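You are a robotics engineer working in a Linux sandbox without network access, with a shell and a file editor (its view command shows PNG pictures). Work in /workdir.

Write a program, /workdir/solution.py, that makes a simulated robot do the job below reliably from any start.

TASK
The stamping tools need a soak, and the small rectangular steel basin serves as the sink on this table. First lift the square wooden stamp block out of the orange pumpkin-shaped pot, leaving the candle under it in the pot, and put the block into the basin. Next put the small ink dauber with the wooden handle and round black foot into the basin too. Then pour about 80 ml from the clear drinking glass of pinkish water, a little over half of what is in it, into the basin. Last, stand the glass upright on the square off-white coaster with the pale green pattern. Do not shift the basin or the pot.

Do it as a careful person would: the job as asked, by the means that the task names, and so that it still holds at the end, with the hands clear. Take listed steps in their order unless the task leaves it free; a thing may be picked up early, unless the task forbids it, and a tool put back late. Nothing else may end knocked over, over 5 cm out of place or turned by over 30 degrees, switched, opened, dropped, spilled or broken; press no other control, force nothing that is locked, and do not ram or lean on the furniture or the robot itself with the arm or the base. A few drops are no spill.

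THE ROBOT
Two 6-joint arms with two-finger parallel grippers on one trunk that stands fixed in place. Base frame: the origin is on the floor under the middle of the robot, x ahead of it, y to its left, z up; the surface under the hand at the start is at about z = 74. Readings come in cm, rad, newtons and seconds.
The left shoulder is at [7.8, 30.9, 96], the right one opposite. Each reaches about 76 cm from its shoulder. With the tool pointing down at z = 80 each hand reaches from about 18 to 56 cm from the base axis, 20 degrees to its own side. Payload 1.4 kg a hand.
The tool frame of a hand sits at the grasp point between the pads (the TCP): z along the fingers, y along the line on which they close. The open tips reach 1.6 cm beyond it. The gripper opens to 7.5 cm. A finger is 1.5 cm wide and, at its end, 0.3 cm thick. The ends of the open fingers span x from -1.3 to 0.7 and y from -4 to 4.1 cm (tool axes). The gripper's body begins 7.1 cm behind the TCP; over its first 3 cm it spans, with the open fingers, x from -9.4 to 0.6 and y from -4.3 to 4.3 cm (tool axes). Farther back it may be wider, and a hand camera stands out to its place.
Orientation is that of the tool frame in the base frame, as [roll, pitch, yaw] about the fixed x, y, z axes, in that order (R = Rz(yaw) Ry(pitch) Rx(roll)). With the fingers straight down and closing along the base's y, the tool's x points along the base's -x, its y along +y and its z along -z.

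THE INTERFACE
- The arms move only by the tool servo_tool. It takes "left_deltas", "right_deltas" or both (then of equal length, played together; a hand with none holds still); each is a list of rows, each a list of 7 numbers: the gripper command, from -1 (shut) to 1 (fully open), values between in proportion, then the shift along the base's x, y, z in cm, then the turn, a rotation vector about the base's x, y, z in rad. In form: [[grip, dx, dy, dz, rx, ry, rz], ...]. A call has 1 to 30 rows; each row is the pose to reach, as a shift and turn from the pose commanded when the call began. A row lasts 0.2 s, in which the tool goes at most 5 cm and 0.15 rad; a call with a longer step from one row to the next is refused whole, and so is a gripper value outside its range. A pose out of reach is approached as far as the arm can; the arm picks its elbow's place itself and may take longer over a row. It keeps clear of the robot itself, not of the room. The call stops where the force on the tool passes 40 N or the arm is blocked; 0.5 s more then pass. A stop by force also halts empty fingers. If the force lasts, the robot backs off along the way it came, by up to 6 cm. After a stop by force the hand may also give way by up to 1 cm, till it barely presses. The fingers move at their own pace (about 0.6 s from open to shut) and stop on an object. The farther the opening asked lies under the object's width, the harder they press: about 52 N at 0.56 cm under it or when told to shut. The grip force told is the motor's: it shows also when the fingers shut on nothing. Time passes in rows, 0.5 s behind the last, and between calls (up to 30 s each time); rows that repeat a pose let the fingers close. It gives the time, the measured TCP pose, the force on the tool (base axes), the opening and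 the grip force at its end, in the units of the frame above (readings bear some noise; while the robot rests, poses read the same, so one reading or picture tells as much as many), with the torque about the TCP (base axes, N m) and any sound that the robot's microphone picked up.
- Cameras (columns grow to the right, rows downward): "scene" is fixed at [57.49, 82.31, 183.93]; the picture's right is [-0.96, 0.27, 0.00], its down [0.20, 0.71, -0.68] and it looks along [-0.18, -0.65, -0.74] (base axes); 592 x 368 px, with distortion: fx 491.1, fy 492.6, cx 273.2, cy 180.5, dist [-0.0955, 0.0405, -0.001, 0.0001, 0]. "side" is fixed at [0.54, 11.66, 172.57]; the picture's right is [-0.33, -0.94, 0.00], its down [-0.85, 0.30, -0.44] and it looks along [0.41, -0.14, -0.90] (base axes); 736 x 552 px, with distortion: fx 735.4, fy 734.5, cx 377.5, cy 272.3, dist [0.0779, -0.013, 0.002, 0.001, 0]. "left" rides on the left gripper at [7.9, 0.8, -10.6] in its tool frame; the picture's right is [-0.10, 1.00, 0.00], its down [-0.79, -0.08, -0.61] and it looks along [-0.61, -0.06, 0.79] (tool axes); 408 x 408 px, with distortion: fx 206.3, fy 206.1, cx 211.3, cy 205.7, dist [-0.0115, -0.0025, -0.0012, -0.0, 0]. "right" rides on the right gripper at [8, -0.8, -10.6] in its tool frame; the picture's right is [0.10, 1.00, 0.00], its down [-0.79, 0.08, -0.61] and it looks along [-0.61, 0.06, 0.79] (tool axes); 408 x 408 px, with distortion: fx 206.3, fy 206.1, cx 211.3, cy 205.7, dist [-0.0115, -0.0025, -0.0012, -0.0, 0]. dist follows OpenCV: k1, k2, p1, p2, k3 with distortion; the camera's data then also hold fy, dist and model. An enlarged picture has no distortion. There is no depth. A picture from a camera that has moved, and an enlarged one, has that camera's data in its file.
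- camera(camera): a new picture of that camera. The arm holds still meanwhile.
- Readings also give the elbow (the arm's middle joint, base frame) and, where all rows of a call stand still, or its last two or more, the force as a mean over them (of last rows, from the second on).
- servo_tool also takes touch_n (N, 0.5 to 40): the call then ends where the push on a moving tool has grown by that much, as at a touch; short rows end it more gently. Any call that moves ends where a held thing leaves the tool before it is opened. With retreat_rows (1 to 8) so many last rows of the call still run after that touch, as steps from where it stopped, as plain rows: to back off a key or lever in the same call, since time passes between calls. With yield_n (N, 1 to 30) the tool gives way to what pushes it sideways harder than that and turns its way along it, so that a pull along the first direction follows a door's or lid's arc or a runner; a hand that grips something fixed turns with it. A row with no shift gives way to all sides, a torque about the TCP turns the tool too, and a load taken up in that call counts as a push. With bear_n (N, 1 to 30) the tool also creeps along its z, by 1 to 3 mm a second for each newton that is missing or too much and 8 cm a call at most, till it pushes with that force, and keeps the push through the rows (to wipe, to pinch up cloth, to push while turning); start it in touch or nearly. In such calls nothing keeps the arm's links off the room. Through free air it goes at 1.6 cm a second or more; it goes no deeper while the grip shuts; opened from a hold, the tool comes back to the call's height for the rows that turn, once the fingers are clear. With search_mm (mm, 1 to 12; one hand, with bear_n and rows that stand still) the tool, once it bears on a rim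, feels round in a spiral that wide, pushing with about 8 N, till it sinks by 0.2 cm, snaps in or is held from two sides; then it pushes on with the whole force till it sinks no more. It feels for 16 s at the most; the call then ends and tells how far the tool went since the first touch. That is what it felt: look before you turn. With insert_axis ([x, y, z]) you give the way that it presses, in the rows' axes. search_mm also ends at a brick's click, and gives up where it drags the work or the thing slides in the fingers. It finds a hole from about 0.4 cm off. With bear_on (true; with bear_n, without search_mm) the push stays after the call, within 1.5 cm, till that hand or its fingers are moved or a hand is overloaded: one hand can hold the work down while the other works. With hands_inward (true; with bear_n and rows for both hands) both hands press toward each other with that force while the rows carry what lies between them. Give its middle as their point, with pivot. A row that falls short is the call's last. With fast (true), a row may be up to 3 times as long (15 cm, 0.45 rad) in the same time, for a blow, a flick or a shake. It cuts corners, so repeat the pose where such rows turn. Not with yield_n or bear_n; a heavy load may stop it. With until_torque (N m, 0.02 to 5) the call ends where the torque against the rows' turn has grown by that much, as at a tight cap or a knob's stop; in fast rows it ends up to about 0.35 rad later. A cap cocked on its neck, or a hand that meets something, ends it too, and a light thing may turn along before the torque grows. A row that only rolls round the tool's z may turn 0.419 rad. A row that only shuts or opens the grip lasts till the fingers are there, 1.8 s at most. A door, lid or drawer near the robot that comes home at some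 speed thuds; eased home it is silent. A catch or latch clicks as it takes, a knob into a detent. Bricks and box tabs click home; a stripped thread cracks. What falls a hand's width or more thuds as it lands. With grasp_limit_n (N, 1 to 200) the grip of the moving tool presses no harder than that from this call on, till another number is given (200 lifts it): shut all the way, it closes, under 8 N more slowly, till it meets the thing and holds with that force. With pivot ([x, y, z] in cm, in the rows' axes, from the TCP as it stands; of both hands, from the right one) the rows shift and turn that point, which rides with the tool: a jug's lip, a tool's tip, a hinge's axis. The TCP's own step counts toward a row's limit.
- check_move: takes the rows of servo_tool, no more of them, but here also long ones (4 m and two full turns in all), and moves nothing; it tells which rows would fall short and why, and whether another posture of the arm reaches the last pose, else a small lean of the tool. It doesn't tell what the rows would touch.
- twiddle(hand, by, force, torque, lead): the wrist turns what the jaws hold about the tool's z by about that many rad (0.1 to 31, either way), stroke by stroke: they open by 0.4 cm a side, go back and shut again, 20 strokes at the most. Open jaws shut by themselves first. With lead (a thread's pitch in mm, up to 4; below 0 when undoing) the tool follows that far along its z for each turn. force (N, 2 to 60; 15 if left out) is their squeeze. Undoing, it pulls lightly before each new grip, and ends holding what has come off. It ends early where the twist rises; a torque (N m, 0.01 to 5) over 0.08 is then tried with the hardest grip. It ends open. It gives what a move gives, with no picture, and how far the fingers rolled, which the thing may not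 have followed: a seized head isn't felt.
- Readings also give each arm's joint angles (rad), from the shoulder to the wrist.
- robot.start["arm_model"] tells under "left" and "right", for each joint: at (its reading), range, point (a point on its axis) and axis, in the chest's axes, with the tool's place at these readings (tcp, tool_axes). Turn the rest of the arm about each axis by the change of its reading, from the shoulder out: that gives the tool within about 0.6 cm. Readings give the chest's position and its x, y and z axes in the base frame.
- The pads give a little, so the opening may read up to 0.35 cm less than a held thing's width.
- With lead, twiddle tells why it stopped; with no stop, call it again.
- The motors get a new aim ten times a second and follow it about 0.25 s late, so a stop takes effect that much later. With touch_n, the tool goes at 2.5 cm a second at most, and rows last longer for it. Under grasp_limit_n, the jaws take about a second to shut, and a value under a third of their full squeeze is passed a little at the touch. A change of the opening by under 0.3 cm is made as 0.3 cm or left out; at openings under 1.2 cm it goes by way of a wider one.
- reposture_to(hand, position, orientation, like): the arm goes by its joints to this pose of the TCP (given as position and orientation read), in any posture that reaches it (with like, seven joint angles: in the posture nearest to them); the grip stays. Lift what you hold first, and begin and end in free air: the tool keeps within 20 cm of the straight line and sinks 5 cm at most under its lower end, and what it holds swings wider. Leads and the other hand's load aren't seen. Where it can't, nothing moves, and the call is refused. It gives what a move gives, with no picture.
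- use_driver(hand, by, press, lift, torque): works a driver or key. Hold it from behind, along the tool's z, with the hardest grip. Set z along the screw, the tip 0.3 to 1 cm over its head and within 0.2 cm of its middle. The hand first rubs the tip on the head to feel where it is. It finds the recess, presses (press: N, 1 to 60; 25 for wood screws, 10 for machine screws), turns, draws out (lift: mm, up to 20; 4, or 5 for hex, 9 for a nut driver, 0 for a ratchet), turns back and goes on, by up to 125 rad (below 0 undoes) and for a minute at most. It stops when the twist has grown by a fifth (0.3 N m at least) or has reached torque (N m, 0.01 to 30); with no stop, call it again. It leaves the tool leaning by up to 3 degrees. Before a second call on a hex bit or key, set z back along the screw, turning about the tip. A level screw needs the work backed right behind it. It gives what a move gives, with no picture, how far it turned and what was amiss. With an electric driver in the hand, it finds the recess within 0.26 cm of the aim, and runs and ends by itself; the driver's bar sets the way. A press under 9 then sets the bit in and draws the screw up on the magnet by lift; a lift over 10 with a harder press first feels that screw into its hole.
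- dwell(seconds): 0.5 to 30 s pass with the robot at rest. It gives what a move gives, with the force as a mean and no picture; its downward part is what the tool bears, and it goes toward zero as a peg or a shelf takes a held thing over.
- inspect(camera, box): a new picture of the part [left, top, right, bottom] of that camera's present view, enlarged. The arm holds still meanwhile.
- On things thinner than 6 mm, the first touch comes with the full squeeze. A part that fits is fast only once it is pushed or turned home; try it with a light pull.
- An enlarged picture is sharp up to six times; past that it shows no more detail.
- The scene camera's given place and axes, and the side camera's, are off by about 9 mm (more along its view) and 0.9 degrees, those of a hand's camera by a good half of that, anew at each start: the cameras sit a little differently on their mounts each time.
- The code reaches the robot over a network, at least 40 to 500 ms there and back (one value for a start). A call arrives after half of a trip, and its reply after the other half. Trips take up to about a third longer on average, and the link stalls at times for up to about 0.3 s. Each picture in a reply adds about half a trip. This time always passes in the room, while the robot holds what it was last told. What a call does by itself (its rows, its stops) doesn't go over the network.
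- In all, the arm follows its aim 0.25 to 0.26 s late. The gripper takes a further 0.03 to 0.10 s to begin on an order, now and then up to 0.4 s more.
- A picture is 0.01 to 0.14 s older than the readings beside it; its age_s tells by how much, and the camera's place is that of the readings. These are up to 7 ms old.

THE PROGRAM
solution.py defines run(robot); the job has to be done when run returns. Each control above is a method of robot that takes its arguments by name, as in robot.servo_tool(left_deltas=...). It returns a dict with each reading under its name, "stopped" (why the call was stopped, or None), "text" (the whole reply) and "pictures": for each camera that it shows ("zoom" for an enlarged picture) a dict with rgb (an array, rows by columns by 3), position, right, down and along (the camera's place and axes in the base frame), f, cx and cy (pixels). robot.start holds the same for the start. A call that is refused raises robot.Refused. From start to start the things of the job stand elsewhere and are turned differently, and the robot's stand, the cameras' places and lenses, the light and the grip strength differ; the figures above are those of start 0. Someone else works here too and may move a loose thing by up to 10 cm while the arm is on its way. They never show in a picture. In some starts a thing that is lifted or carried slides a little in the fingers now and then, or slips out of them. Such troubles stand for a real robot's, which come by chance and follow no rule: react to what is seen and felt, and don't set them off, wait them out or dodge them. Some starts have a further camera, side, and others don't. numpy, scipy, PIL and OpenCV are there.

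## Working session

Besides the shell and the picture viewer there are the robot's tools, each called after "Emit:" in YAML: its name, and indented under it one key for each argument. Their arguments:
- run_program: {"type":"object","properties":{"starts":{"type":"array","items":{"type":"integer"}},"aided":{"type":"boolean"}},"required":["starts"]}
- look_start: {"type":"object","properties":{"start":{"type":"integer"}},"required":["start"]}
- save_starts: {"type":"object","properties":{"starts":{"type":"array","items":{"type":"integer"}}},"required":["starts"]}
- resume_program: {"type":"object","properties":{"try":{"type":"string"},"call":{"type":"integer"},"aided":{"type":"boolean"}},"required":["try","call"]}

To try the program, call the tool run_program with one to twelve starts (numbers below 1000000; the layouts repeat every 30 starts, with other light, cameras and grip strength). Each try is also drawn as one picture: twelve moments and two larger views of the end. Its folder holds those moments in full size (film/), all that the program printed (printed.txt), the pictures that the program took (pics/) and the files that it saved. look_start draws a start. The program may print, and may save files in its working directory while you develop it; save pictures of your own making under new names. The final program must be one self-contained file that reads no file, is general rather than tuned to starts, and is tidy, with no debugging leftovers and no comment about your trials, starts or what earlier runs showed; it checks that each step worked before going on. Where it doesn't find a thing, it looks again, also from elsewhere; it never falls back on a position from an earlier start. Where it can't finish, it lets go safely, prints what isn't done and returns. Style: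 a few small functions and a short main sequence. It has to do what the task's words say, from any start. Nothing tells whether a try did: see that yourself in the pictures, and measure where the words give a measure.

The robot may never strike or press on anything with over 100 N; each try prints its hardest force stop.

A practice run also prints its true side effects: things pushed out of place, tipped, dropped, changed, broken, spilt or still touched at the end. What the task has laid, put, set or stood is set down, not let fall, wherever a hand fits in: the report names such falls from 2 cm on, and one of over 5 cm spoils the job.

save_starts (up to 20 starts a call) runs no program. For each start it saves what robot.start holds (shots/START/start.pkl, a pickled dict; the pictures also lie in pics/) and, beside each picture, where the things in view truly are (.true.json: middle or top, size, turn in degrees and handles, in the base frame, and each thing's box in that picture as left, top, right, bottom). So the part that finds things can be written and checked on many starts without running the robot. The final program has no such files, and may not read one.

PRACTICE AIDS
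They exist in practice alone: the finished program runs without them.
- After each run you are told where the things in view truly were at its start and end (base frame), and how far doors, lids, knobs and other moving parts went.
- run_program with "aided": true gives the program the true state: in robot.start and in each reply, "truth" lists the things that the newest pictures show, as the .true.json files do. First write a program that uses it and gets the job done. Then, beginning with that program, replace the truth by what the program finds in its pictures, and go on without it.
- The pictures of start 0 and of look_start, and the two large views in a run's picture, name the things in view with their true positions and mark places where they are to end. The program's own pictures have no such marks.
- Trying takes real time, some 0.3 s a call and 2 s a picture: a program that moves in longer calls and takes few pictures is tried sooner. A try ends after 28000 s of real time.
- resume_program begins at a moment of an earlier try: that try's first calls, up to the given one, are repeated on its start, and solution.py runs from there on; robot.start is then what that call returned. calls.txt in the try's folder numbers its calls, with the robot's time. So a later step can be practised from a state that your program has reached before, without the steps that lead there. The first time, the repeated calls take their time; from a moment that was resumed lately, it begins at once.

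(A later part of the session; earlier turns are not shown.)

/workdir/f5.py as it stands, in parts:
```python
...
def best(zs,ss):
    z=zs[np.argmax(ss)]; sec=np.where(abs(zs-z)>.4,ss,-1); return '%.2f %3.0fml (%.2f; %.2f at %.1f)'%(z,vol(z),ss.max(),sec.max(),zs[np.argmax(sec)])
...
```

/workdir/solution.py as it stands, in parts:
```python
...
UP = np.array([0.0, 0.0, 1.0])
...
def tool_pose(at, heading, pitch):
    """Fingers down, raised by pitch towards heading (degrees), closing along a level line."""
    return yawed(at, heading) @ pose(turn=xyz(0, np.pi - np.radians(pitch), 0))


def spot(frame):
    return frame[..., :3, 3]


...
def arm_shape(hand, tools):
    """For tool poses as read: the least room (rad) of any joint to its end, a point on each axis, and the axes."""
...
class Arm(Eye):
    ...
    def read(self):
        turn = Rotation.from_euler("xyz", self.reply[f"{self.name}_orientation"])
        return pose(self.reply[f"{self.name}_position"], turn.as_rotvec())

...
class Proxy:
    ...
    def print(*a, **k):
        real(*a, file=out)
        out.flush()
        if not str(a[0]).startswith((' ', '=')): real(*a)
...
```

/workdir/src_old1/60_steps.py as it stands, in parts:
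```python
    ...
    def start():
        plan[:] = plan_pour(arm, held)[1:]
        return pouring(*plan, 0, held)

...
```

```bash
cd /workdir && awk '/== pour/{p=1} p' runs/*027*310*/log.txt | grep -v -e take -e held | sed 's/fix\[.*//' | cut -c1-170 | head -120
```

```text
== pour  cpu 30
== pick_up glass cpu 30
== approach glass cpu 34
  94 t151 r 13 ( 50.9 -34.2  91.2 h -20 p 30) -> ( 50.9 -33.9  91.7 h -19 p 31) d[0.01 0.35 0.56] w7.50 F[-6. -0. -0.] 
     96 r   glass   0.44 ( 54.8 -32.8  74.3 y 174 t  2) true( 56.2 -31.7  74.0 y  53 t  0)
     96 r   glass   0.43 ( 54.8 -32.8  74.3 y 174 t  2) true( 56.2 -31.7  74.0 y  53 t  0)
     97 r Z glass   0.67 ( 54.9 -32.8  74.4 y 172 t  2) true( 56.2 -31.7  74.0 y  53 t  0)
  98 t156 r 11 ( 53.5 -35.5  85.7 h -20 p 30) -> ( 53.2 -35.7  85.6 h -20 p 30) d[-0.27 -0.22 -0.11] w7.50 F[-6.  0.  1.] 
     101 fit 0.70 moved 0.18 1.5 rim [0.84 4.31 2.18] pitch 29.1 roll 1.1 ( 55.2 -32.0  74.0 y 159 t  1) true( 56.2 -31.7  74.0 y  53 t  0)
== close_on glass cpu 36
  102 t159 r  2 ( 53.2 -36.0  85.5 h -20 p 30) -> ( 53.3 -36.0  85.4 h -20 p 30) d[ 0.1   0.01 -0.13] w3.80 F[-4. -0.  0.] 
  103 t160 r  3 ( 53.4 -35.4  83.5 h -20 p 30) -> ( 53.9 -35.5  84.1 h -20 p 30) d[ 0.45 -0.09  0.64] w3.80 F[-3. -1.  2.] 
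  104 t162 r  3 ( 53.4 -35.4  81.7 h -20 p 30) -> ( 53.3 -35.4  81.5 h -20 p 30) d[-0.13 -0.01 -0.2 ] w3.80 F[-1. -0.  2.] 
     107 fit 0.74 moved 0.08 0.4 rim [-1.26  3.74 -1.27] pitch 29.8 roll -0.3 ( 55.0 -32.0  74.0 y 159 t  0) true( 56.2 -31.7  74.0 y  53 t  0)
  108 t165 r  2 ( 53.3 -35.4  81.5 h -20 p 30) -> ( 53.3 -35.4  81.6 h -20 p 30) d[0.01 0.08 0.02] w0.54 F[-2. -0.  2.] 
  109 t166 r  2 ( 53.3 -35.4  83.4 h -20 p 30) -> ( 52.9 -35.4  81.8 h -20 p 29) d[-0.42 -0.03 -1.51] w0.52 F[-1. -0. -5.] 
  110 t167 r  2 ( 53.3 -35.4  83.6 h -20 p 30) -> ( 52.2 -35.4  82.2 h -20 p 27) d[-1.12 -0.04 -1.48] w0.52 F[ 6. -0. -8.] 
  111 t168 r  2 ( 53.3 -35.4  84.0 h -20 p 30) -> ( 52.8 -35.3  83.5 h -20 p 28) d[-0.55  0.04 -0.44] w0.52 F[ 6. -1. -6.] 
  112 t169 r  2 ( 53.3 -35.4  85.3 h -20 p 30) -> ( 53.7 -35.5  85.4 h -20 p 30) d[ 0.36 -0.17  0.1 ] w0.52 F[ 9.  0. -7.] 
     115 fit 0.79 moved 0.20 0.8 rim [-1.02  3.56 -1.32] pitch 29.2 roll -0.3 ( 55.2 -32.2  77.9 y 159 t  1) true( 56.2 -31.8  77.4 y  58 t  1)
== approach basin cpu 37
  117 t181 r 36 ( 37.5 -12.5  99.6 h  75 p 29) -> ( 38.9 -12.7 101.5 h  75 p 32) d[ 1.39 -0.21  1.91] w0.52 F[-7. -1. -9.] 
  118 t182 r  2 ( 37.5 -12.5  99.6 h  75 p 29) -> ( 37.6 -12.6  99.4 h  76 p 29) d[ 0.08 -0.05 -0.2 ] w0.52 F[ 8.  2. -0.] 
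     120 r   dauber  0.56 ( 47.1  -2.2  75.1 y-119 t  1) true( 48.2  -2.4  74.4 y  32 t  0)
     120 r   basin   0.52 ( 44.7  -5.1  74.1 y  25 t  2) true( 45.5  -4.9  74.0 y-155 t  0)
     120 r   basin   0.35 ( 44.7  -5.2  74.1 y  24 t  2) true( 45.5  -4.9  74.0 y-155 t  0)
     121 r Z basin   0.62 ( 44.8  -4.7  73.9 y-155 t  0) true( 45.5  -4.9  74.0 y-155 t  0)
     120 r   block   0.26 ( 43.9  -5.1  74.4 y 150 t  0) true( 44.2  -5.4  75.0 y -60 t  3)
     120 r   block   0.27 ( 43.9  -5.0  74.3 y 156 t  0) true( 44.2  -5.4  75.0 y -60 t  3)
     122 r Z block   0.56 ( 43.8  -4.9  74.2 y -61 t  1) true( 44.2  -5.4  75.0 y -60 t  3)
  123 t190 r 12 ( 48.6  -6.1  92.6 h  75 p 29) -> ( 48.1  -6.2  92.6 h  75 p 29) d[-0.55 -0.15 -0.08] w0.52 F[-8. -3. -6.] 
     125 r   basin   0.52 ( 44.8  -5.2  73.6 y-156 t  2) true( 45.5  -4.9  74.0 y-155 t  0)
     129 fit 0.83 moved 0.13 0.4 rim [-0.93  3.49 -1.3 ] pitch 28.9 roll -0.4 ( 44.7  -5.0  85.0 y-107 t  0) true( 45.5  -4.9  84.9 y 154 t  1)
water 141 (0.94)
== tip  cpu 43
  130 t197 r  1 ( 48.6  -6.1  92.7 h  75 p 29) -> ( 48.5  -6.0  92.6 h  75 p 29) d[-0.03  0.11 -0.13] w0.52 F[-6. -2. -7.] 
  131 t198 r  4 ( 48.7  -6.1  93.5 h  74 p 33) -> ( 48.7  -6.2  92.5 h  75 p 31) d[-0.   -0.13 -0.93] w0.52 F[ 7.  3. -3.] 
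  132 t200 r  5 ( 48.5  -6.1  93.8 h  73 p 41) -> ( 48.1  -6.2  93.3 h  75 p 40) d[-0.41 -0.1  -0.55] w0.52 F[ 6.  3. -3.] 
  133 t201 r  6 ( 47.6  -6.0  93.5 h  71 p 55) -> ( 47.6  -5.8  92.8 h  74 p 53) d[-0.05  0.15 -0.69] w0.52 F[ 5.  3. -4.] 
   !! 134 | stops so far: 1 stopped in row 14 (right hand): the arm was blocked; the commanded pose is now the measured one
  134 t205 r 14 ( 46.3  -5.8  93.0 h  66 p 68) -> ( 45.7  -6.1  91.3 h  74 p 63) d[-0.52 -0.29 -1.68] w0.52 F[-0. -0. -1.] 
   !! 135 | stops so far: 2 stopped in row 6 (right hand): the arm was blocked; the commanded pose is now the measured one
  135 t208 r  5 ( 46.4  -5.9  93.1 h  67 p 67) -> ( 45.5  -6.5  90.3 h  74 p 61) d[-0.96 -0.61 -2.78] w0.52 F[-0.  0. -1.] 
  136 t209 r  5 ( 46.7  -5.9  93.2 h  68 p 64) -> ( 46.4  -5.8  91.8 h  71 p 62) d[-0.28  0.06 -1.43] w0.52 F[ 2.  1. -6.] 
  137 t211 r  5 ( 46.7  -5.9  93.2 h  68 p 65) -> ( 46.9  -5.8  93.4 h  67 p 65) d[0.2  0.12 0.19] w0.52 F[ 3.  3. -5.] 
  138 t212 r  5 ( 46.5  -5.9  93.1 h  67 p 66) -> ( 46.6  -6.0  93.4 h  67 p 67) d[ 0.1  -0.13  0.25] w0.52 F[ 2.  1. -3.] 
   !! 139 | stops so far: 3 stopped in row 5 (right hand): the arm was blocked; the commanded pose is now the measured one
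  139 t214 r  5 ( 46.2  -5.8  93.0 h  66 p 68) -> ( 45.5  -6.4  91.1 h  71 p 64) d[-0.74 -0.59 -1.87] w0.52 F[-0.  0. -1.] 
  140 t216 r  5 ( 46.4  -5.9  93.1 h  67 p 67) -> ( 46.4  -5.7  92.7 h  67 p 66) d[ 0.02  0.12 -0.44] w0.52 F[ 0.  1. -3.] 
  141 t218 r  5 ( 46.3  -5.8  93.0 h  66 p 68) -> ( 46.3  -5.8  92.8 h  66 p 68) d[ 0.07 -0.01 -0.2 ] w0.52 F[ 2.  1. -2.] 
   !! 142 | stops so far: 4 stopped in row 5 (right hand): the arm was blocked; the commanded pose is now the measured one
  142 t220 r  5 ( 46.1  -5.8  92.9 h  65 p 69) -> ( 45.3  -6.5  90.8 h  72 p 64) d[-0.8  -0.63 -2.12] w0.52 F[-0.  1. -2.] 
  143 t222 r  9 ( 46.5  -5.9  93.1 h  67 p 66) -> ( 46.1  -6.1  91.8 h  70 p 64) d[-0.37 -0.27 -1.36] w0.52 F[ 1.  1. -7.] 
  144 t225 r 12 ( 48.6  -6.1  93.8 h  74 p 37) -> ( 48.6  -6.1  95.3 h  70 p 40) d[-0.05 -0.01  1.57] w0.52 F[-5. -2. -4.] 
  145 t227 r  8 ( 48.6  -6.1  92.7 h  75 p 29) -> ( 49.1  -6.0  93.4 h  73 p 29) d[0.54 0.08 0.66] w0.52 F[-12.  -5.  -6.] 
  146 t228 r  1 ( 48.6  -6.1  92.7 h  75 p 29) -> ( 48.7  -6.0  92.9 h  74 p 29) d[0.11 0.05 0.19] w0.52 F[-11.  -4.  -6.] 
tilt 62.2 -> 55.9
     150 fit 0.81 moved 0.13 0.6 rim [-0.98  3.52 -1.32] pitch 29.4 roll -0.1 ( 45.3  -5.0  85.3 y-107 t  0) true( 46.1  -4.8  85.1 y 154 t  1)
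water 86 (0.91)
== tip  cpu 44
  151 t233 r  1 ( 48.5  -6.1  92.6 h  74 p 29) -> ( 48.7  -6.0  92.5 h  74 p 29) d[ 0.16  0.05 -0.13] w0.52 F[ 2.  0. -1.] 
  152 t234 r  4 ( 48.7  -6.1  93.4 h  74 p 33) -> ( 48.4  -6.4  92.4 h  75 p 32) d[-0.27 -0.26 -0.98] w0.52 F[10.  5. -2.] 
  153 t236 r  5 ( 48.5  -6.1  93.8 h  73 p 42) -> ( 48.3  -6.2  93.3 h  74 p 40) d[-0.22 -0.07 -0.5 ] w0.52 F[ 6.  3. -3.] 
  154 t238 r  9 ( 46.9  -5.9  93.2 h  68 p 63) -> ( 47.0  -5.6  92.7 h  72 p 62) d[ 0.15  0.26 -0.45] w0.52 F[ 4.  2. -1.] 
   !! 155 | stops so far: 5 stopped in row 6 (right hand): the arm was blocked; the commanded pose is now the measured one
  155 t240 r  6 ( 46.3  -5.9  93.0 h  65 p 68) -> ( 45.6  -6.2  91.3 h  72 p 64) d[-0.76 -0.38 -1.68] w0.52 F[ 0.  0. -1.] 
   !! 156 | stops so far: 6 stopped in row 5 (right hand): the arm was blocked; the commanded pose is now the measured one
  156 t242 r  5 ( 46.5  -5.9  93.0 h  66 p 67) -> ( 45.5  -6.4  90.4 h  73 p 61) d[-0.94 -0.49 -2.6 ] w0.52 F[ 0.  0. -2.] 
  157 t244 r  5 ( 46.7  -5.9  93.1 h  67 p 65) -> ( 46.4  -6.0  91.7 h  70 p 63) d[-0.23 -0.07 -1.42] w0.52 F[ 1.  1. -5.] 
  158 t246 r  5 ( 46.6  -5.9  93.1 h  67 p 65) -> ( 46.9  -5.7  93.4 h  67 p 66) d[0.21 0.18 0.27] w0.52 F[ 2.  1. -5.] 
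  159 t247 r  5 ( 46.5  -5.9  93.0 h  66 p 67) -> ( 46.7  -5.9  93.5 h  66 p 68) d[ 0.22 -0.04  0.48] w0.52 F[ 1.  0. -2.] 
   !! 160 | stops so far: 7 stopped in row 5 (right hand): the arm was blocked; the commanded pose is now the measured one
  160 t249 r  5 ( 46.2  -5.8  92.9 h  65 p 69) -> ( 45.4  -6.4  90.9 h  72 p 64) d[-0.84 -0.55 -2.05] w0.52 F[ 0.  0. -2.] 
  161 t251 r  5 ( 46.4  -5.9  93.0 h  66 p 67) -> ( 46.1  -6.0  91.8 h  69 p 65) d[-0.3  -0.09 -1.19] w0.52 F[ 0.  1. -5.] 
  162 t252 r  5 ( 46.4  -5.9  93.0 h  66 p 68) -> ( 46.6  -5.7  93.0 h  65 p 68) d[ 0.26  0.18 -0.03] w0.52 F[ 1.  0. -5.] 
  163 t254 r  5 ( 46.2  -5.8  92.9 h  65 p 70) -> ( 46.4  -5.7  93.2 h  64 p 70) d[0.19 0.09 0.36] w0.52 F[ 1.  1. -2.] 
   !! 164 | stops so far: 8 stopped in row 9 (right hand): the arm was blocked; the commanded pose is now the measured one
  164 t257 r  9 ( 46.2  -5.8  92.9 h  65 p 70) -> ( 45.3  -6.5  90.8 h  71 p 65) d[-0.85 -0.63 -2.04] w0.52 F[ 1. -0. -2.] 
  165 t260 r 13 ( 48.6  -6.1  93.7 h  74 p 38) -> ( 48.2  -6.4  93.9 h  72 p 39) d[-0.41 -0.32  0.26] w0.52 F[-6. -3. -5.] 
  166 t262 r  8 ( 48.5  -6.1  92.6 h  74 p 29) -> ( 49.0  -6.0  93.2 h  73 p 30) d[0.48 0.14 0.56] w0.52 F[-8. -3. -6.] 
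  167 t263 r  1 ( 48.5  -6.1  92.6 h  74 p 29) -> ( 48.5  -6.2  92.8 h  74 p 29) d[ 0.01 -0.09  0.11] w0.52 F[-5. -1. -6.] 
tilt 62.1 -> 57.7
     171 fit 0.80 moved 0.08 0.9 rim [-1.01  3.61 -1.32] pitch 29.7 roll 0.7 ( 45.3  -5.1  85.2 y-107 t  1) true( 46.1  -4.9  85.0 y 154 t  1)
water 80 (0.93)
== tip  cpu 45
  172 t268 r  1 ( 48.6  -6.1  92.6 h  74 p 30) -> ( 48.6  -6.1  92.6 h  74 p 30) d[ 0.03  0.05 -0.02] w0.52 F[-6. -2. -4.] 
  173 t269 r  4 ( 48.8  -6.2  93.3 h  74 p 33) -> ( 48.7  -6.3  92.4 h  74 p 32) d[-0.07 -0.09 -0.95] w0.52 F[ 6.  3. -2.] 
  174 t271 r  5 ( 48.6  -6.1  93.7 h  73 p 41) -> ( 48.3  -6.2  93.3 h  75 p 40) d[-0.21 -0.05 -0.45] w0.52 F[ 5.  3. -3.] 
   !! 175 | stops so far: 9 stopped in row 9 (right hand): the arm was blocked; the commanded pose is now the measured one
  175 t274 r  9 ( 46.8  -6.0  93.2 h  68 p 64) -> ( 45.8  -6.3  90.5 h  76 p 57) d[-0.98 -0.38 -2.66] w0.52 F[-0. -0. -0.] 
  176 t276 r  8 ( 46.3  -5.9  92.9 h  65 p 68) -> ( 46.5  -5.8  92.5 h  67 p 67) d[ 0.2   0.06 -0.39] w0.52 F[1. 1. 1.] 
   !! 177 | stops so far: 10 stopped in row 5 (right hand): the arm was blocked; the commanded pose is now the measured one
  177 t278 r  5 ( 46.2  -5.9  92.9 h  65 p 69) -> ( 45.3  -6.5  90.5 h  72 p 64) d[-0.9  -0.63 -2.38] w0.52 F[ 0. -0. -1.] 
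  178 t280 r  5 ( 46.4  -5.9  93.0 h  66 p 68) -> ( 46.2  -5.8  91.8 h  69 p 66) d[-0.22  0.07 -1.17] w0.52 F[ 1.  2. -4.] 
  179 t281 r  5 ( 46.3  -5.9  92.9 h  65 p 68) -> ( 46.5  -5.8  93.2 h  65 p 69) d[0.15 0.13 0.25] w0.52 F[ 2.  2. -3.] 
   !! 180 | stops so far: 11 stopped in row 5 (right hand): the arm was blocked; the commanded pose is now the measured one
  180 t283 r  5 ( 46.1  -5.9  92.8 h  64 p 70) -> ( 45.5  -6.6  91.0 h  70 p 66) d[-0.63 -0.74 -1.77] w0.52 F[ 1.  0. -1.] 
  181 t285 r  5 ( 46.3  -5.9  92.9 h  65 p 69) -> ( 46.2  -5.8  92.4 h  67 p 68) d[-0.07  0.12 -0.53] w0.52 F[ 2.  0. -3.] 
   !! 182 | stops so far: 12 stopped in row 5 (right hand): the arm was blocked; the commanded pose is now the measured one
  182 t287 r  5 ( 46.2  -5.9  92.8 h  64 p 70) -> ( 45.4  -6.5  90.4 h  72 p 64) d[-0.8  -0.66 -2.4 ] w0.52 F[ 0. -0. -2.] 
  183 t289 r  5 ( 46.4  -5.9  93.0 h  66 p 68) -> ( 46.2  -5.9  91.7 h  69 p 66) d[-0.16 -0.02 -1.3 ] w0.52 F[ 2.  1. -5.] 
  184 t290 r  5 ( 46.3  -5.9  92.9 h  65 p 68) -> ( 46.6  -5.6  93.2 h  64 p 69) d[0.27 0.26 0.32] w0.52 F[ 2.  2. -3.] 
  185 t293 r  9 ( 46.3  -5.9  92.9 h  65 p 69) -> ( 46.3  -6.0  92.8 h  66 p 68) d[-0.01 -0.14 -0.12] w0.52 F[ 2.  2. -5.] 
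  186 t296 r 14 ( 48.7  -6.2  93.6 h  74 p 38) -> ( 48.2  -6.6  94.9 h  70 p 39) d[-0.48 -0.43  1.29] w0.52 F[-5. -3. -5.] 
  187 t298 r  8 ( 48.6  -6.1  92.6 h  74 p 30) -> ( 49.1  -6.0  93.2 h  73 p 30) d[0.55 0.17 0.63] w0.52 F[-10.  -5.  -6.] 
  188 t299 r  1 ( 48.6  -6.1  92.6 h  74 p 30) -> ( 48.6  -6.3  92.6 h  74 p 29) d[ 0.03 -0.12  0.07] w0.52 F[-11.  -4.  -5.] 
tilt 62.6 -> 60.4
     192 fit 0.80 moved 0.09 0.6 rim [-1.01  3.56 -1.26] pitch 29.8 roll 0.2 ( 45.2  -5.1  85.0 y-108 t  1) true( 46.1  -4.9  84.9 y 153 t  1)
water 79 (0.91)
== tip  cpu 46
  193 t304 r  1 ( 48.5  -6.2  92.6 h  74 p 30) -> ( 48.8  -6.2  92.7 h  74 p 30) d[ 0.27 -0.01  0.1 ] w0.52 F[ 7.  4. -2.] 
  194 t305 r  4 ( 48.7  -6.2  93.4 h  74 p 34) -> ( 48.3  -6.4  92.2 h  74 p 32) d[-0.43 -0.24 -1.16] w0.52 F[ 6.  4. -1.] 
  195 t307 r  5 ( 48.5  -6.2  93.8 h  73 p 42) -> ( 48.2  -6.1  93.4 h  74 p 41) d[-0.26  0.04 -0.36] w0.52 F[ 4.  1. -4.] 
  196 t309 r  9 ( 46.7  -6.0  93.2 h  67 p 65) -> ( 46.9  -5.6  92.9 h  71 p 64) d[ 0.21  0.33 -0.27] w0.52 F[ 4.  4. -2.] 
  197 t311 r  6 ( 46.1  -5.9  92.8 h  63 p 71) -> ( 46.3  -5.7  93.3 h  63 p 71) d[0.19 0.24 0.46] w0.52 F[ 2.  1. -0.] 
   !! 198 | stops so far: 13 stopped in row 4 (right hand): the arm was blocked; the commanded pose is now the measured one
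  198 t313 r  4 ( 45.8  -5.9  92.7 h  62 p 73) -> ( 45.0  -6.5  90.3 h  70 p 67) d[-0.83 -0.62 -2.35] w0.52 F[ 0.  1. -1.] 
  199 t315 r  5 ( 46.1  -5.9  92.8 h  63 p 70) -> ( 45.9  -6.0  91.8 h  66 p 69) d[-0.22 -0.11 -1.06] w0.52 F[-0. -0. -5.] 
  200 t316 r  5 ( 46.0  -5.9  92.8 h  63 p 71) -> ( 46.2  -5.7  92.8 h  63 p 71) d[ 0.19  0.19 -0.03] w0.52 F[ 2.  2. -4.] 
   !! 201 | stops so far: 14 stopped in row 4 (right hand): the arm was blocked; the commanded pose is now the measured one
```

```bash
cd /workdir && cat p1.py | head -30; for d in runs/02[0-7]*; do [ -f $d/log.txt ] && echo -n "$(basename $d):$(awk '/== tip/{p=1} /== water_held/{p=0} p' $d/log.txt | grep -c blocked) "; done; echo; cat c1.py; ls runs/027_start310; sed -n 130,140p runs/027_start310/calls.txt | cut -c1-300
```

```text
import glob,re,numpy as np,importlib.util,sys
src=open('solution.py').read().split('# DEV APPENDIX')[0]
exec(src)
rows=[]
for d in sorted(glob.glob('runs/01[5-9]_*')+glob.glob('runs/02*_*')):
    try: t=open(d+'/printed.txt').read()
    except: continue
    ws=[float(x) for x in re.findall(r'^water (\d+)',t,re.M)]
    ts=[(float(a),float(b)) for a,b in re.findall(r'^tilt ([\d.]+) -> ([\d.]+)',t,re.M)]
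    if len(ws)==len(ts)+1 and ts:
        offs=[b-tilt_keeping(w) for (a,b),w in zip(ts,ws[1:])]
        print(d[5:],ws,[b for a,b in ts],'offs',np.round(offs,1),'poured',ws[0]-ws[-1])
        if len(offs)>1: rows.append(offs[:2])
rows=np.array(rows); print(len(rows),rows.mean(0),rows.std(0),np.polyfit(rows[:,0],rows[:,1],1), (rows[:,1]-rows[:,0]).std())
print([ (w,round(float(tilt_keeping(w)),1)) for w in (40,50,60,70,80,140)])
020_start40:0 020_start41:0 020_start42:0 020_start43:0 020_start44:0 020_start45:1 020_start46:0 020_start47:0 020_start48:0 020_start49:0 023_start40:10 023_start50:0 023_start51:0 023_start52:0 023_start53:0 023_start54:0 023_start55:0 023_start56:0 024_start117:0 024_start118:0 024_start119:0 024_start120:0 024_start121:0 024_start122:0 024_start123:0 024_start124:0 025_start126:0 025_start128:0 025_start134:0 025_start135:0 025_start139:0 025_start142:0 025_start146:0 025_start149:0 027_start310:19 027_start313:0 027_start317:0 
from dev import *
from types import SimpleNamespace as NS
from multiprocessing import Pool
def hp(t):
    a=np.cross(t[:3,1],UP); return 'h%4.0f p%3.0f'%(np.degrees(np.arctan2(a[1],a[0])),np.degrees(np.arccos(-t[2,2])))
def one(s):
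    T=start_truth(s); W=World(); W.edge=T['pumpkin bowl']['centre'][0]-13.7
    for n in list(NAMES)[::-1]: W.put(n,true_pose(T,n),0.1)
    arms=[NS(name=h,world=W) for h in HANDS[::-1]]; o=f'{s:2d}'; t0=time.time()
    for n in ('block','dauber'):
        arm,held=choose_grip(arms,n); c1,t1=plan_pick(arm,n,held); c2,t2=plan_into_basin(arm,n,held)
        W.put(n,t2@held,0.1); l=spot(inverse(W.at['basin'])@W.at[n])
        o+=f' |{n[0]} {arm.name[0]} {c1:4.1f} {hp(t1)} {c2:4.1f} {hp(t2)[:5]} {l[0]:4.1f} {l[1]:2.0f}'
    arm,held=choose_grip(arms,'glass'); c1,t1=plan_pick(arm,'glass',held); c2,t2,sp=plan_pour(arm,held); turn=yaw_of(t2@held)-yaw_of(sp); c3,t3=plan_onto_coaster(arm,held)
    o+=f' |g {arm.name[0]} {c1:4.1f} {hp(t1)} {c2:4.1f} d{yaw_of(sp):4.0f} t{turn:4.0f} z{sp[2,3]:.1f} {c3:4.1f} {hp(t3)[:5]} {time.time()-t0:.0f}s'
    return o
if __name__=='__main__':
    for o in Pool(2).imap(one,range(30)): print(o,flush=True)
calls.txt
film
film.png
log.pkl
log.txt
pics
printed.txt
solution.py
130 196.7 s servo_tool
131 198.0 s servo_tool
132 199.6 s servo_tool
133 201.4 s servo_tool
134 205.3 s servo_tool
135 207.6 s servo_tool
136 209.1 s servo_tool
137 210.7 s servo_tool
138 212.3 s servo_tool
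139 214.4 s servo_tool
140 215.9 s servo_tool
```

```bash
cd /workdir && cat > i1.py <<'E'
import glob,re,numpy as np
src=open('solution.py').read().split('# DEV APPENDIX')[0]
exec(src)
pat=re.compile(r'^  (\d+) t\d+ ([lr]) +\d+ \( *([-\d.]+) +([-\d.]+) +([-\d.]+) h *([-\d]+) p *([-\d]+)\) -> \( *([-\d.]+) +([-\d.]+) +([-\d.]+) h *([-\d]+) p *([-\d]+)\)')
for d in sorted(glob.glob('runs/02[03457]_*')):
    try: L=open(d+'/log.txt').read().split('\n')
    except: continue
    dev={'l':np.zeros(5),'r':np.zeros(5)}; intip=False; best=None; blocked=0; done=False
    for l in L:
        if l.startswith('== tip'): intip=True
        elif l.startswith('==') and intip: done=True
        if done: break
        if 'blocked' in l:
            if intip: blocked=1; break
            side='l' if 'left' in l else 'r'; reset=side
            dev[side]=np.full(5,np.nan)
        m=pat.match(l)
        if m:
            h=m[2]; v=np.array([float(x) for x in m.groups()[2:]])
            dev[h]=np.zeros(5) if np.isnan(dev[h]).any() else dev[h]+v[:5]-v[5:]
            if intip and (best is None or v[9]>best[1][9]): best=(h,v,dev[h].copy())
    if best:
        h,v,dv=best; hand={'l':'left','r':'right'}[h]
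        t=tool_pose(v[5:8],v[8],v[9]); room,p,a=arm_shape(hand,t)
        lev=(np.cross(spot(t)-p,-UP)*a).sum(-1)
        print(d[5:],int(d.split('start')[1])%30,h,v[5:],'dev',np.round(dv[:3],1),'lev',np.round(lev[1:],0),'room %.2f'%room,'B'*blocked)
E
python i1.py
```

```text
020_start41 11 r [48.9  1.  93.7 54.  80. ] dev [0.7 0.5 4. ] lev [50. 39. 21. -1.  0.] room 0.59 
020_start42 12 r [49.5  5.1 92.1 28.  84. ] dev [0.4 0.5 2.8] lev [54. 39. 23.  0.  0.] room 0.54 
020_start43 13 r [56.6 -2.8 93.4 47.  74. ] dev [ 0.2 -0.2  1.8] lev [55. 41. 20. -2.  0.] room 0.88 
020_start44 14 r [53.1 -0.1 92.2  2.  88. ] dev [0.3 0.1 2.5] lev [53. 36. 20.  1. -0.] room 0.48 
020_start45 15 r [58.2 -3.2 93.5 44.  69. ] dev [0.8 0.2 4.9] lev [56. 42. 20. -2. -0.] room 0.94 B
020_start46 16 r [49.6  7.5 93.  35.  73. ] dev [0.8 0.3 1.9] lev [55. 42. 22.  1. -0.] room 0.84 
020_start47 17 r [ 51.9 -12.   93.3  21.   80. ] dev [0.7 0.6 2.9] lev [47. 39. 23.  0. -0.] room 0.37 
020_start48 18 r [55.8 -0.6 92.6 14.  92. ] dev [0.3 0.2 3.8] lev [55. 38. 23. -0. -0.] room 0.34 
020_start49 19 r [62.  -2.6 92.5 56.  97. ] dev [ 0.8 -0.6  3.1] lev [59. 38. 20.  2.  0.] room 0.34 
023_start40 10 r [47.3 -5.6 93.3 74.  53. ] dev [0.8 0.4 3. ] lev [45. 35. 11. -7.  0.] room 0.60 B
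023_start50 20 r [54.1  2.6 95.  66.  79. ] dev [0.2 0.3 2.2] lev [55. 40. 19. -3. -0.] room 0.58 
023_start51 21 r [54.  -0.1 94.5 50.  84. ] dev [0.  0.6 2.5] lev [54. 40. 22. -1. -0.] room 0.66 
023_start52 22 l [ 58.4   3.1  94.4 -12.   74. ] dev [ 0.5 -0.6  2.9] lev [57. 43. 21. -1.  0.] room 0.95 
023_start53 23 r [38.4 -0.1 93.2 99.  66. ] dev [0.2 0.5 2.1] lev [ 40.  31.   8. -11.  -0.] room 0.23 
023_start54 24 r [58.2 -4.6 93.7 31.  96. ] dev [0.8 0.3 3.5] lev [56. 39. 24.  0.  0.] room 0.23 
023_start55 25 r [48.8 -1.4 93.7 17.  66. ] dev [0.4 0.6 2. ] lev [49. 41. 19.  2.  0.] room 0.71 
023_start56 26 r [59.  -7.6 93.4 29.  89. ] dev [-0.   0.   4.6] lev [55. 40. 24. -0. -0.] room 0.44 
024_start117 27 r [53.7 -1.2 93.1 27.  80. ] dev [0.8 0.1 2.7] lev [54. 41. 23.  0.  0.] room 0.66 
024_start118 28 r [53.9 -0.9 94.7 46.  82. ] dev [0.6 0.5 2.8] lev [54. 41. 22. -1.  0.] room 0.71 
024_start119 29 r [54.   4.8 93.  38.  85. ] dev [0.4 1.  5.7] lev [57. 42. 24. -0.  0.] room 0.60 
024_start120 0 r [46.  -3.7 92.6 -2.  70. ] dev [0.4 0.6 2.9] lev [45. 36. 16.  5. -0.] room 0.53 
024_start121 1 r [50.1 -2.1 91.5 19.  84. ] dev [0.6 0.1 2.7] lev [50. 37. 23.  1.  0.] room 0.44 
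024_start122 2 r [60.1  1.7 95.  49.  88. ] dev [0.5 0.1 3.3] lev [60. 42. 22. -0.  0.] room 0.68 
024_start123 3 r [45.5 -5.  92.8  1.  70. ] dev [-0.1  0.2  2.1] lev [44. 37. 17.  4. -0.] room 0.53 
024_start124 4 r [52.   3.1 92.1 70.  89. ] dev [-0.2 -0.1  2.5] lev [53. 36. 19. -0. -0.] room 0.48 
025_start126 6 r [58.6 -8.4 91.8 32.  81. ] dev [0.1 0.7 2.6] lev [55. 40. 23. -1.  0.] room 0.65 
025_start128 8 r [58.  -7.2 93.6 46.  77. ] dev [0.6 0.4 1.9] lev [54. 41. 20. -2. -0.] room 0.79 
025_start134 14 r [52.3  0.4 92.8 12.  88. ] dev [0.3 0.2 2.4] lev [53. 38. 22.  0. -0.] room 0.44 
025_start135 15 r [54.5 -3.3 93.5 30.  84. ] dev [ 0.5 -0.4  2.9] lev [53. 40. 23. -0.  0.] room 0.56 
025_start139 19 r [61.8 -3.4 92.9 37.  91. ] dev [-0.   0.1  3.6] lev [60. 41. 23.  0.  0.] room 0.48 
025_start142 22 r [58.2  3.8 94.4 22.  76. ] dev [0.7 0.3 3.4] lev [60. 44. 22.  1.  0.] room 0.96 
025_start146 26 r [57.7 -7.2 93.3 28.  86. ] dev [1.3 0.5 4. ] lev [54. 40. 24. -0. -0.] room 0.51 
025_start149 29 r [55.1  4.6 93.4 20.  96. ] dev [0.2 0.6 4. ] lev [58. 39. 23. -1.  0.] room 0.29 
027_start310 10 r [47.6 -5.8 92.8 74.  53. ] dev [0.6 0.2 3. ] lev [45. 35. 11. -7.  0.] room 0.60 B
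027_start313 13 r [58.  -6.3 93.5  9.  77. ] dev [-0.2  0.3  1.6] lev [55. 41. 21.  1. -0.] room 0.81 
027_start317 17 r [ 51.5  -8.1  93.  -14.   83. ] dev [0.9 0.7 2.4] lev [47. 34. 16.  3.  0.] room 0.36 
```

```bash
cd /workdir && cp -r src src_old5 && cat > solution.py <<'E'
import numpy as np
from scipy.spatial.transform import Rotation as R
def run(robot):
    def show(tag,o):
        print(tag, np.round(o['right_position'],2), np.round(np.degrees(o['right_joint angles']),1), np.round(o['right_ft_force']), np.round(o['right_ft_torque'],2), o.get('stopped'))
    o=robot.start; show('start',o)
    Rm=R.from_euler('xyz',o['right_orientation']).as_matrix()
    ax=np.cross([0,0,1],[np.cos(np.radians(205)),np.sin(np.radians(205)),0])
    for k in range(5):
        rows=[[-1,0,0,0,*(ax*np.radians(a))] for a in (0.5,1,1,1)]
        o=robot.servo_tool(right_deltas=rows); show(k,o)
        if o['stopped']: print(o['text'][:400]); o=robot.dwell(seconds=1); show('dw',o)
    print(robot.start['arm_model']['right'] if 'arm_model' in robot.start else '')
E
```

```text
(no output)
```

Emit:
resume_program:
  try: "027_start310"
  call: 138

```text
start 310: the program ran to its end; ended at 223 s after 7 calls; force stops 0; side effects: dye cup tipped; dye cup is still touched; picture: runs/028_start310/film.png
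truly, at the start (base frame, cm): flower rubber stamp middle [42.0, 20.0, 82.7], turned 0.0 degrees; cleaner tank middle [45.5, -4.9, 77.0], turned -155.0 degrees; ink dauber middle [38.3, 7.0, 77.5], turned 75.0 degrees; dye cup middle [56.2, -31.7, 78.6], turned 53.0 degrees; coaster blank middle [39.8, -30.0, 74.3], turned -49.0 degrees; pumpkin bowl middle [42.0, 20.0, 79.8], turned 0.0 degrees; pillar candle middle [42.0, 20.0, 78.0], turned 0.0 degrees; stamp set middle [64.8, -27.4, 119.1], turned -90.0 degrees; stamp set middle [64.8, -40.2, 119.1], turned -90.0 degrees; folder wallet middle [63.8, -1.2, 116.7], turned -90.0 degrees; right paper tower top drawer middle [45.7, -25.3, 61.2], slid to 0.0 (shut 0.0, open 27.0)
truly, at the end (base frame, cm): flower rubber stamp middle [44.3, -6.3, 76.7], turned -55.0 degrees; cleaner tank middle [45.5, -4.9, 77.0], turned -155.0 degrees; ink dauber middle [48.2, -2.3, 77.9], turned 31.0 degrees; dye cup middle [46.4, -6.0, 84.5], turned 146.0 degrees; coaster blank middle [39.8, -30.0, 74.3], turned -49.0 degrees; note block middle [67.8, 7.0, 81.1], turned -90.0 degrees; pumpkin bowl middle [42.0, 20.0, 79.8], turned 0.0 degrees; pillar candle middle [42.0, 20.0, 78.0], turned 0.0 degrees; ribbon spool middle [73.0, 6.5, 76.0], turned -90.0 degrees; folder wallet middle [63.8, -1.2, 116.7], turned -90.0 degrees; right paper tower top drawer middle [45.7, -25.3, 61.2], slid to 0.0 (shut 0.0, open 27.0); ribbon box lid middle [80.8, 6.5, 90.1], turned -90.0 degrees; ribbon box middle [80.8, 6.5, 82.2], turned -90.0 degrees; left paper tower top drawer middle [45.8, 19.3, 60.2], slid to 0.0 (shut 0.0, open 27.0); tape runner middle [83.5, -17.0, 88.8], turned -90.0 degrees; ribbon spool middle [81.5, 6.5, 75.2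], turned -90.0 degrees
truly, parts that move: right paper tower top drawer slides from 0 (shut) to 270 (open) mm: 0 at the start, 0 to 0 on the way, 0 at the end; left paper tower top drawer slides from 0 (shut) to 270 (open) mm: 0 at the start, 0 to 0 on the way, 0 at the end; left paper tower fifth drawer slides from 0 (shut) to 270 (open) mm: 0 at the start, 0 to 0 on the way, 0 at the end; right paper tower sixth drawer slides from 0 (shut) to 270 (open) mm: 0 at the start, 0 to 0 on the way, 0 at the end; right paper tower fifth drawer slides from 0 (shut) to 270 (open) mm: 0 at the start, 0 to 0 on the way, 0 at the end; left paper tower fourth drawer slides from 0 (shut) to 270 (open) mm: 0 at the start, 0 to 0 on the way, 0 at the end; stamping platform lid turns from 0 (shut) to 125 (open) degrees: -0 at the start, -0 to -0 on the way, -0 at the end
2.4] [ 3.  1. -3.] [-0.05  0.13  0.05] None
0 [45.46 -5.18 94.13] [ 42.1  12.4   0.  135.8 -37.2 105.  -61.9] [ 0. -0. -1.] [-0.01  0.07  0.02] stopped in row 4 (right hand): the arm was blocked; the commanded pose is now the measured one
clock: 214.2
left_position: [24.34, 39.47, 103.57]
left_orientation: [3.122, 0.139, -3.0]
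left_ft_force: [0.2, 0.0, -0.1]
left_mean force: [-0.05, -0.28, -0.03]
left_ft_torque: [0.0, -0.02, -0.04]
left_width: 7.5
left_grasp_force: 0.1
left_joint angles: [-0.435, -0.192, 0.0, 1.759, 1.433, 1.548, -0.29]
left_elbow: [3.29, 28.68, 121.9]
right_position: [45.46, -5.18, 94.13]
right_orientation: [-1.95
dw [45.45 -5.18 94.12] [ 42.1  12.4   0.  135.8 -37.2 105.  -61.9] [-0.  0. -1.] [-0.03  0.03 -0.02] None
1 [45.45 -5.2  94.04] [ 42.2  12.8   0.  136.4 -38.9 105.2 -62. ] [-0. -0.  0.] [-0.03  0.08  0.01] None
2 [44.81 -5.28 92.41] [ 42.2  13.6   0.  137.3 -37.9 104.  -61.6] [ 0.  1. -1.] [0.08 0.01 0.01] stopped in row 4 (right hand): the arm was blocked; the commanded pose is now the measured one
clock: 219.0
left_position: [24.34, 39.47, 103.57]
left_orientation: [3.122, 0.139, -3.0]
left_ft_force: [0.2, 0.9, -0.4]
left_mean force: [-0.17, -0.2, -0.07]
left_ft_torque: [-0.02, 0.01, 0.01]
left_width: 7.5
left_grasp_force: 0.2
left_joint angles: [-0.435, -0.192, 0.0, 1.759, 1.433, 1.548, -0.29]
left_elbow: [3.29, 28.68, 121.9]
right_position: [44.81, -5.28, 92.41]
right_orientation: [-1.988
dw [44.81 -5.28 92.41] [ 42.2  13.6   0.  137.3 -37.9 104.  -61.7] [ 1.  1. -1.] [-0.01  0.09  0.03] None
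3 [44.8  -5.33 92.39] [ 42.2  13.8   0.  137.9 -39.3 103.9 -62. ] [-0.  1.  0.] [-0.06  0.15  0.01] None
4 [44.77 -5.29 92.39] [ 42.3  14.2   0.  138.4 -41.1 104.1 -62.1] [0. 0. 1.] [-0.06  0.14  0.  ] None
{'at': [0.1686, 0.2351, 0.0, 1.44077, 1.44339, 1.56312, 0.16877], 'range': [[-2.58309, 3.01942], [-1.53589, 2.05949], [0.0, 0.0], [0.03491, 3.05433], [-1.53589, 1.53589], [0.03491, 3.10669], [-2.05949, 2.05949]], 'point': [[6.0, -30.0, -4.09], [7.97, -29.66, 0.0], [7.97, -29.66, 0.0], [14.04, -28.63, 25.67], [38.68, -24.43, 29.07], [42.73, -23.75, 21.76], [38.91, -24.37, 18.14]], 'axis': [[0.0, 0.0, 1.0], [-0.1679, 0.9858, 0.0], [0.0, 0.0, 0.0], [-0.1679, 0.9858, 0.0], [-0.1679, 0.9858, 0.0], [-0.9856, -0.1678, -0.0222], [0.0206, 0.0114, -0.9997]], 'slides': [False, False, False, False, False, False, False], 'tcp': [34.78, -24.22, 4.95], 'tool_axes': [[-0.9998, 0.0001, -0.0206], [-0.0001, 0.9999, 0.0114], [0.0206, 0.0114, -0.9997]]}
```

```bash
cd /workdir && head -2 runs/028_start310/printed.txt | cut -c1-200; grep -h -A1 blocked runs/02[0-7]*/log.txt | grep -v '^--' | cut -c1-150 | sed 's/stops so far.*stopped/ /; s/: the arm.*//' | paste - - | grep -v 'h  6[0-9] p' | head -40
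```

```text
start [46.12 -4.76 96.21] [ 42.1  11.7   0.  134.7 -39.2 105.6 -62.4] [ 3.  1. -3.] [-0.05  0.13  0.05] None
0 [45.46 -5.18 94.13] [ 42.1  12.4   0.  135.8 -37.2 105.  -61.9] [ 0. -0. -1.] [-0.01  0.07  0.02] stopped in row 4 (right hand): the arm was blocked; the commanded pose is now the measured one
   !! 114 |   in row 13 (right hand)	  114 t192 r 13 ( 56.5  -3.0  93.3 h  31 p 82) -> ( 56.3  -3.1  91.3 h  40 p 77) d[-0.13 -0.08 -1.93] w0.63 F[ 1.  0. -2.] fix[ 1.3 -1.4 -0.9 -3.4  3.
```

```bash
cd /workdir && cat > solution.py <<'E'
import numpy as np
from scipy.spatial.transform import Rotation as R
def run(robot):
    ax=np.cross([0,0,1],[np.cos(np.radians(25)),np.sin(np.radians(25)),0])*-1
    def rot(o): return R.from_euler('xyz',o['right_orientation'])
    o=robot.start; R0=rot(o); p0=np.array(o['right_position'])
    def go(o,ang,n=3,rest=2,**k):
        want=R.from_rotvec(ax*np.radians(ang))*R0
        dr=(want*rot(o).inv()).as_rotvec(); dp=p0-o['right_position']
        rows=[[-1,*(dp*s),*(dr*s)] for s in list(np.arange(1,n+1)/n)+[1]*rest]
        o=robot.servo_tool(right_deltas=rows,**k)
        got=np.degrees((rot(o)*R0.inv()).as_rotvec()@ax)
        return o,got
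    for k in [dict(),dict(rest=0),dict(fast=True),dict(rest=8),dict(touch_n=30),dict(until_torque=4),dict(n=1,rest=0),dict(n=10,rest=0)]:
        line=str(k)
        o,g=go(o,-12,6,0); o,g=go(o,-12,3,0)
        for a in (-8,-6,-4,-2,0,1,2,3,4):
            o,g=go(o,a,**k); line+=' %d>%.1f%s'%(a,g,'B' if o['stopped'] else '')
        print(line)
E
```

```text
(no output)
```

Emit:
resume_program:
  try: "027_start310"
  call: 138

```text
start 310: the program ran to its end; ended at 374 s after 88 calls; force stops 0; side effects: dye cup tipped; dye cup is still touched; picture: runs/029_start310/film.png
truly, at the start (base frame, cm): flower rubber stamp middle [42.0, 20.0, 82.7], turned 0.0 degrees; cleaner tank middle [45.5, -4.9, 77.0], turned -155.0 degrees; ink dauber middle [38.3, 7.0, 77.5], turned 75.0 degrees; dye cup middle [56.2, -31.7, 78.6], turned 53.0 degrees; coaster blank middle [39.8, -30.0, 74.3], turned -49.0 degrees; pumpkin bowl middle [42.0, 20.0, 79.8], turned 0.0 degrees; pillar candle middle [42.0, 20.0, 78.0], turned 0.0 degrees; stamp set middle [64.8, -27.4, 119.1], turned -90.0 degrees; stamp set middle [64.8, -40.2, 119.1], turned -90.0 degrees; folder wallet middle [63.8, -1.2, 116.7], turned -90.0 degrees; right paper tower top drawer middle [45.7, -25.3, 61.2], slid to 0.0 (shut 0.0, open 27.0)
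truly, at the end (base frame, cm): flower rubber stamp middle [44.0, -6.3, 76.8], turned -54.0 degrees; cleaner tank middle [45.5, -4.9, 77.0], turned -155.0 degrees; ink dauber middle [48.2, -2.4, 77.9], turned 32.0 degrees; dye cup middle [47.8, -5.7, 86.2], turned 140.0 degrees; coaster blank middle [39.8, -30.0, 74.3], turned -49.0 degrees; note block middle [67.8, 7.0, 81.1], turned -90.0 degrees; pumpkin bowl middle [42.0, 20.0, 79.8], turned 0.0 degrees; pillar candle middle [42.0, 20.0, 78.0], turned 0.0 degrees; folder wallet middle [63.8, -1.2, 116.7], turned -90.0 degrees; ribbon spool middle [73.0, 6.5, 76.0], turned -90.0 degrees; right paper tower top drawer middle [45.7, -25.3, 61.2], slid to 0.0 (shut 0.0, open 27.0); ribbon box lid middle [80.8, 6.5, 90.1], turned -90.0 degrees; ribbon box middle [80.8, 6.5, 82.2], turned -90.0 degrees; tape runner middle [83.5, -17.0, 88.8], turned -90.0 degrees; stamp set middle [64.8, -27.4, 119.1], turned -90.0 degrees; paper pad middle [44.9, 18.9, 60.2], turned -90.0 degrees
truly, parts that move: right paper tower top drawer slides from 0 (shut) to 270 (open) mm: 0 at the start, 0 to 0 on the way, 0 at the end; left paper tower top drawer slides from 0 (shut) to 270 (open) mm: 0 at the start, 0 to 0 on the way, 0 at the end
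{} -8>-7.8 -6>-5.4 -4>-9.2B -2>-2.6 0>-5.9B 1>-5.3B 2>-4.6B 3>1.6 4>3.3
{'rest': 0} -8>-7.6 -6>-6.6 -4>-3.9 -2>-7.1B 0>-0.9 1>0.8 2>-3.1B 3>2.5 4>-1.6B
{'fast': True} -8>-8.1 -6>-5.9 -4>-3.5 -2>-7.1B 0>-5.8B 1>0.4 2>-3.3B 3>-3.3B 4>-2.2B
{'rest': 8} -8>-8.2 -6>-5.4 -4>-3.7 -2>-2.2 0>0.1 1>0.9 2>-3.1B 3>-2.9B 4>-2.2B
{'touch_n': 30} -8>-8.1 -6>-5.4 -4>-3.9 -2>-1.8 0>-5.1B 1>-5.2B 2>1.0 3>-2.1B 4>-1.9B
{'until_torque': 4} -8>-8.2 -6>-6.1 -4>-3.4 -2>-6.7B 0>-1.0 1>-4.1B 2>-3.8B 3>-3.3B 4>2.5
{'n': 1, 'rest': 0} -8>-7.9 -6>-6.0 -4>-3.7 -2>-6.8B 0>-0.8 1>-4.1B 2>1.6 3>2.5 4>-0.9B
{'n': 10, 'rest': 0} -8>-7.9 -6>-5.9 -4>-3.6 -2>-1.8 0>-5.2B 1>-4.7B 2>1.0 3>2.3 4>-0.3B
```

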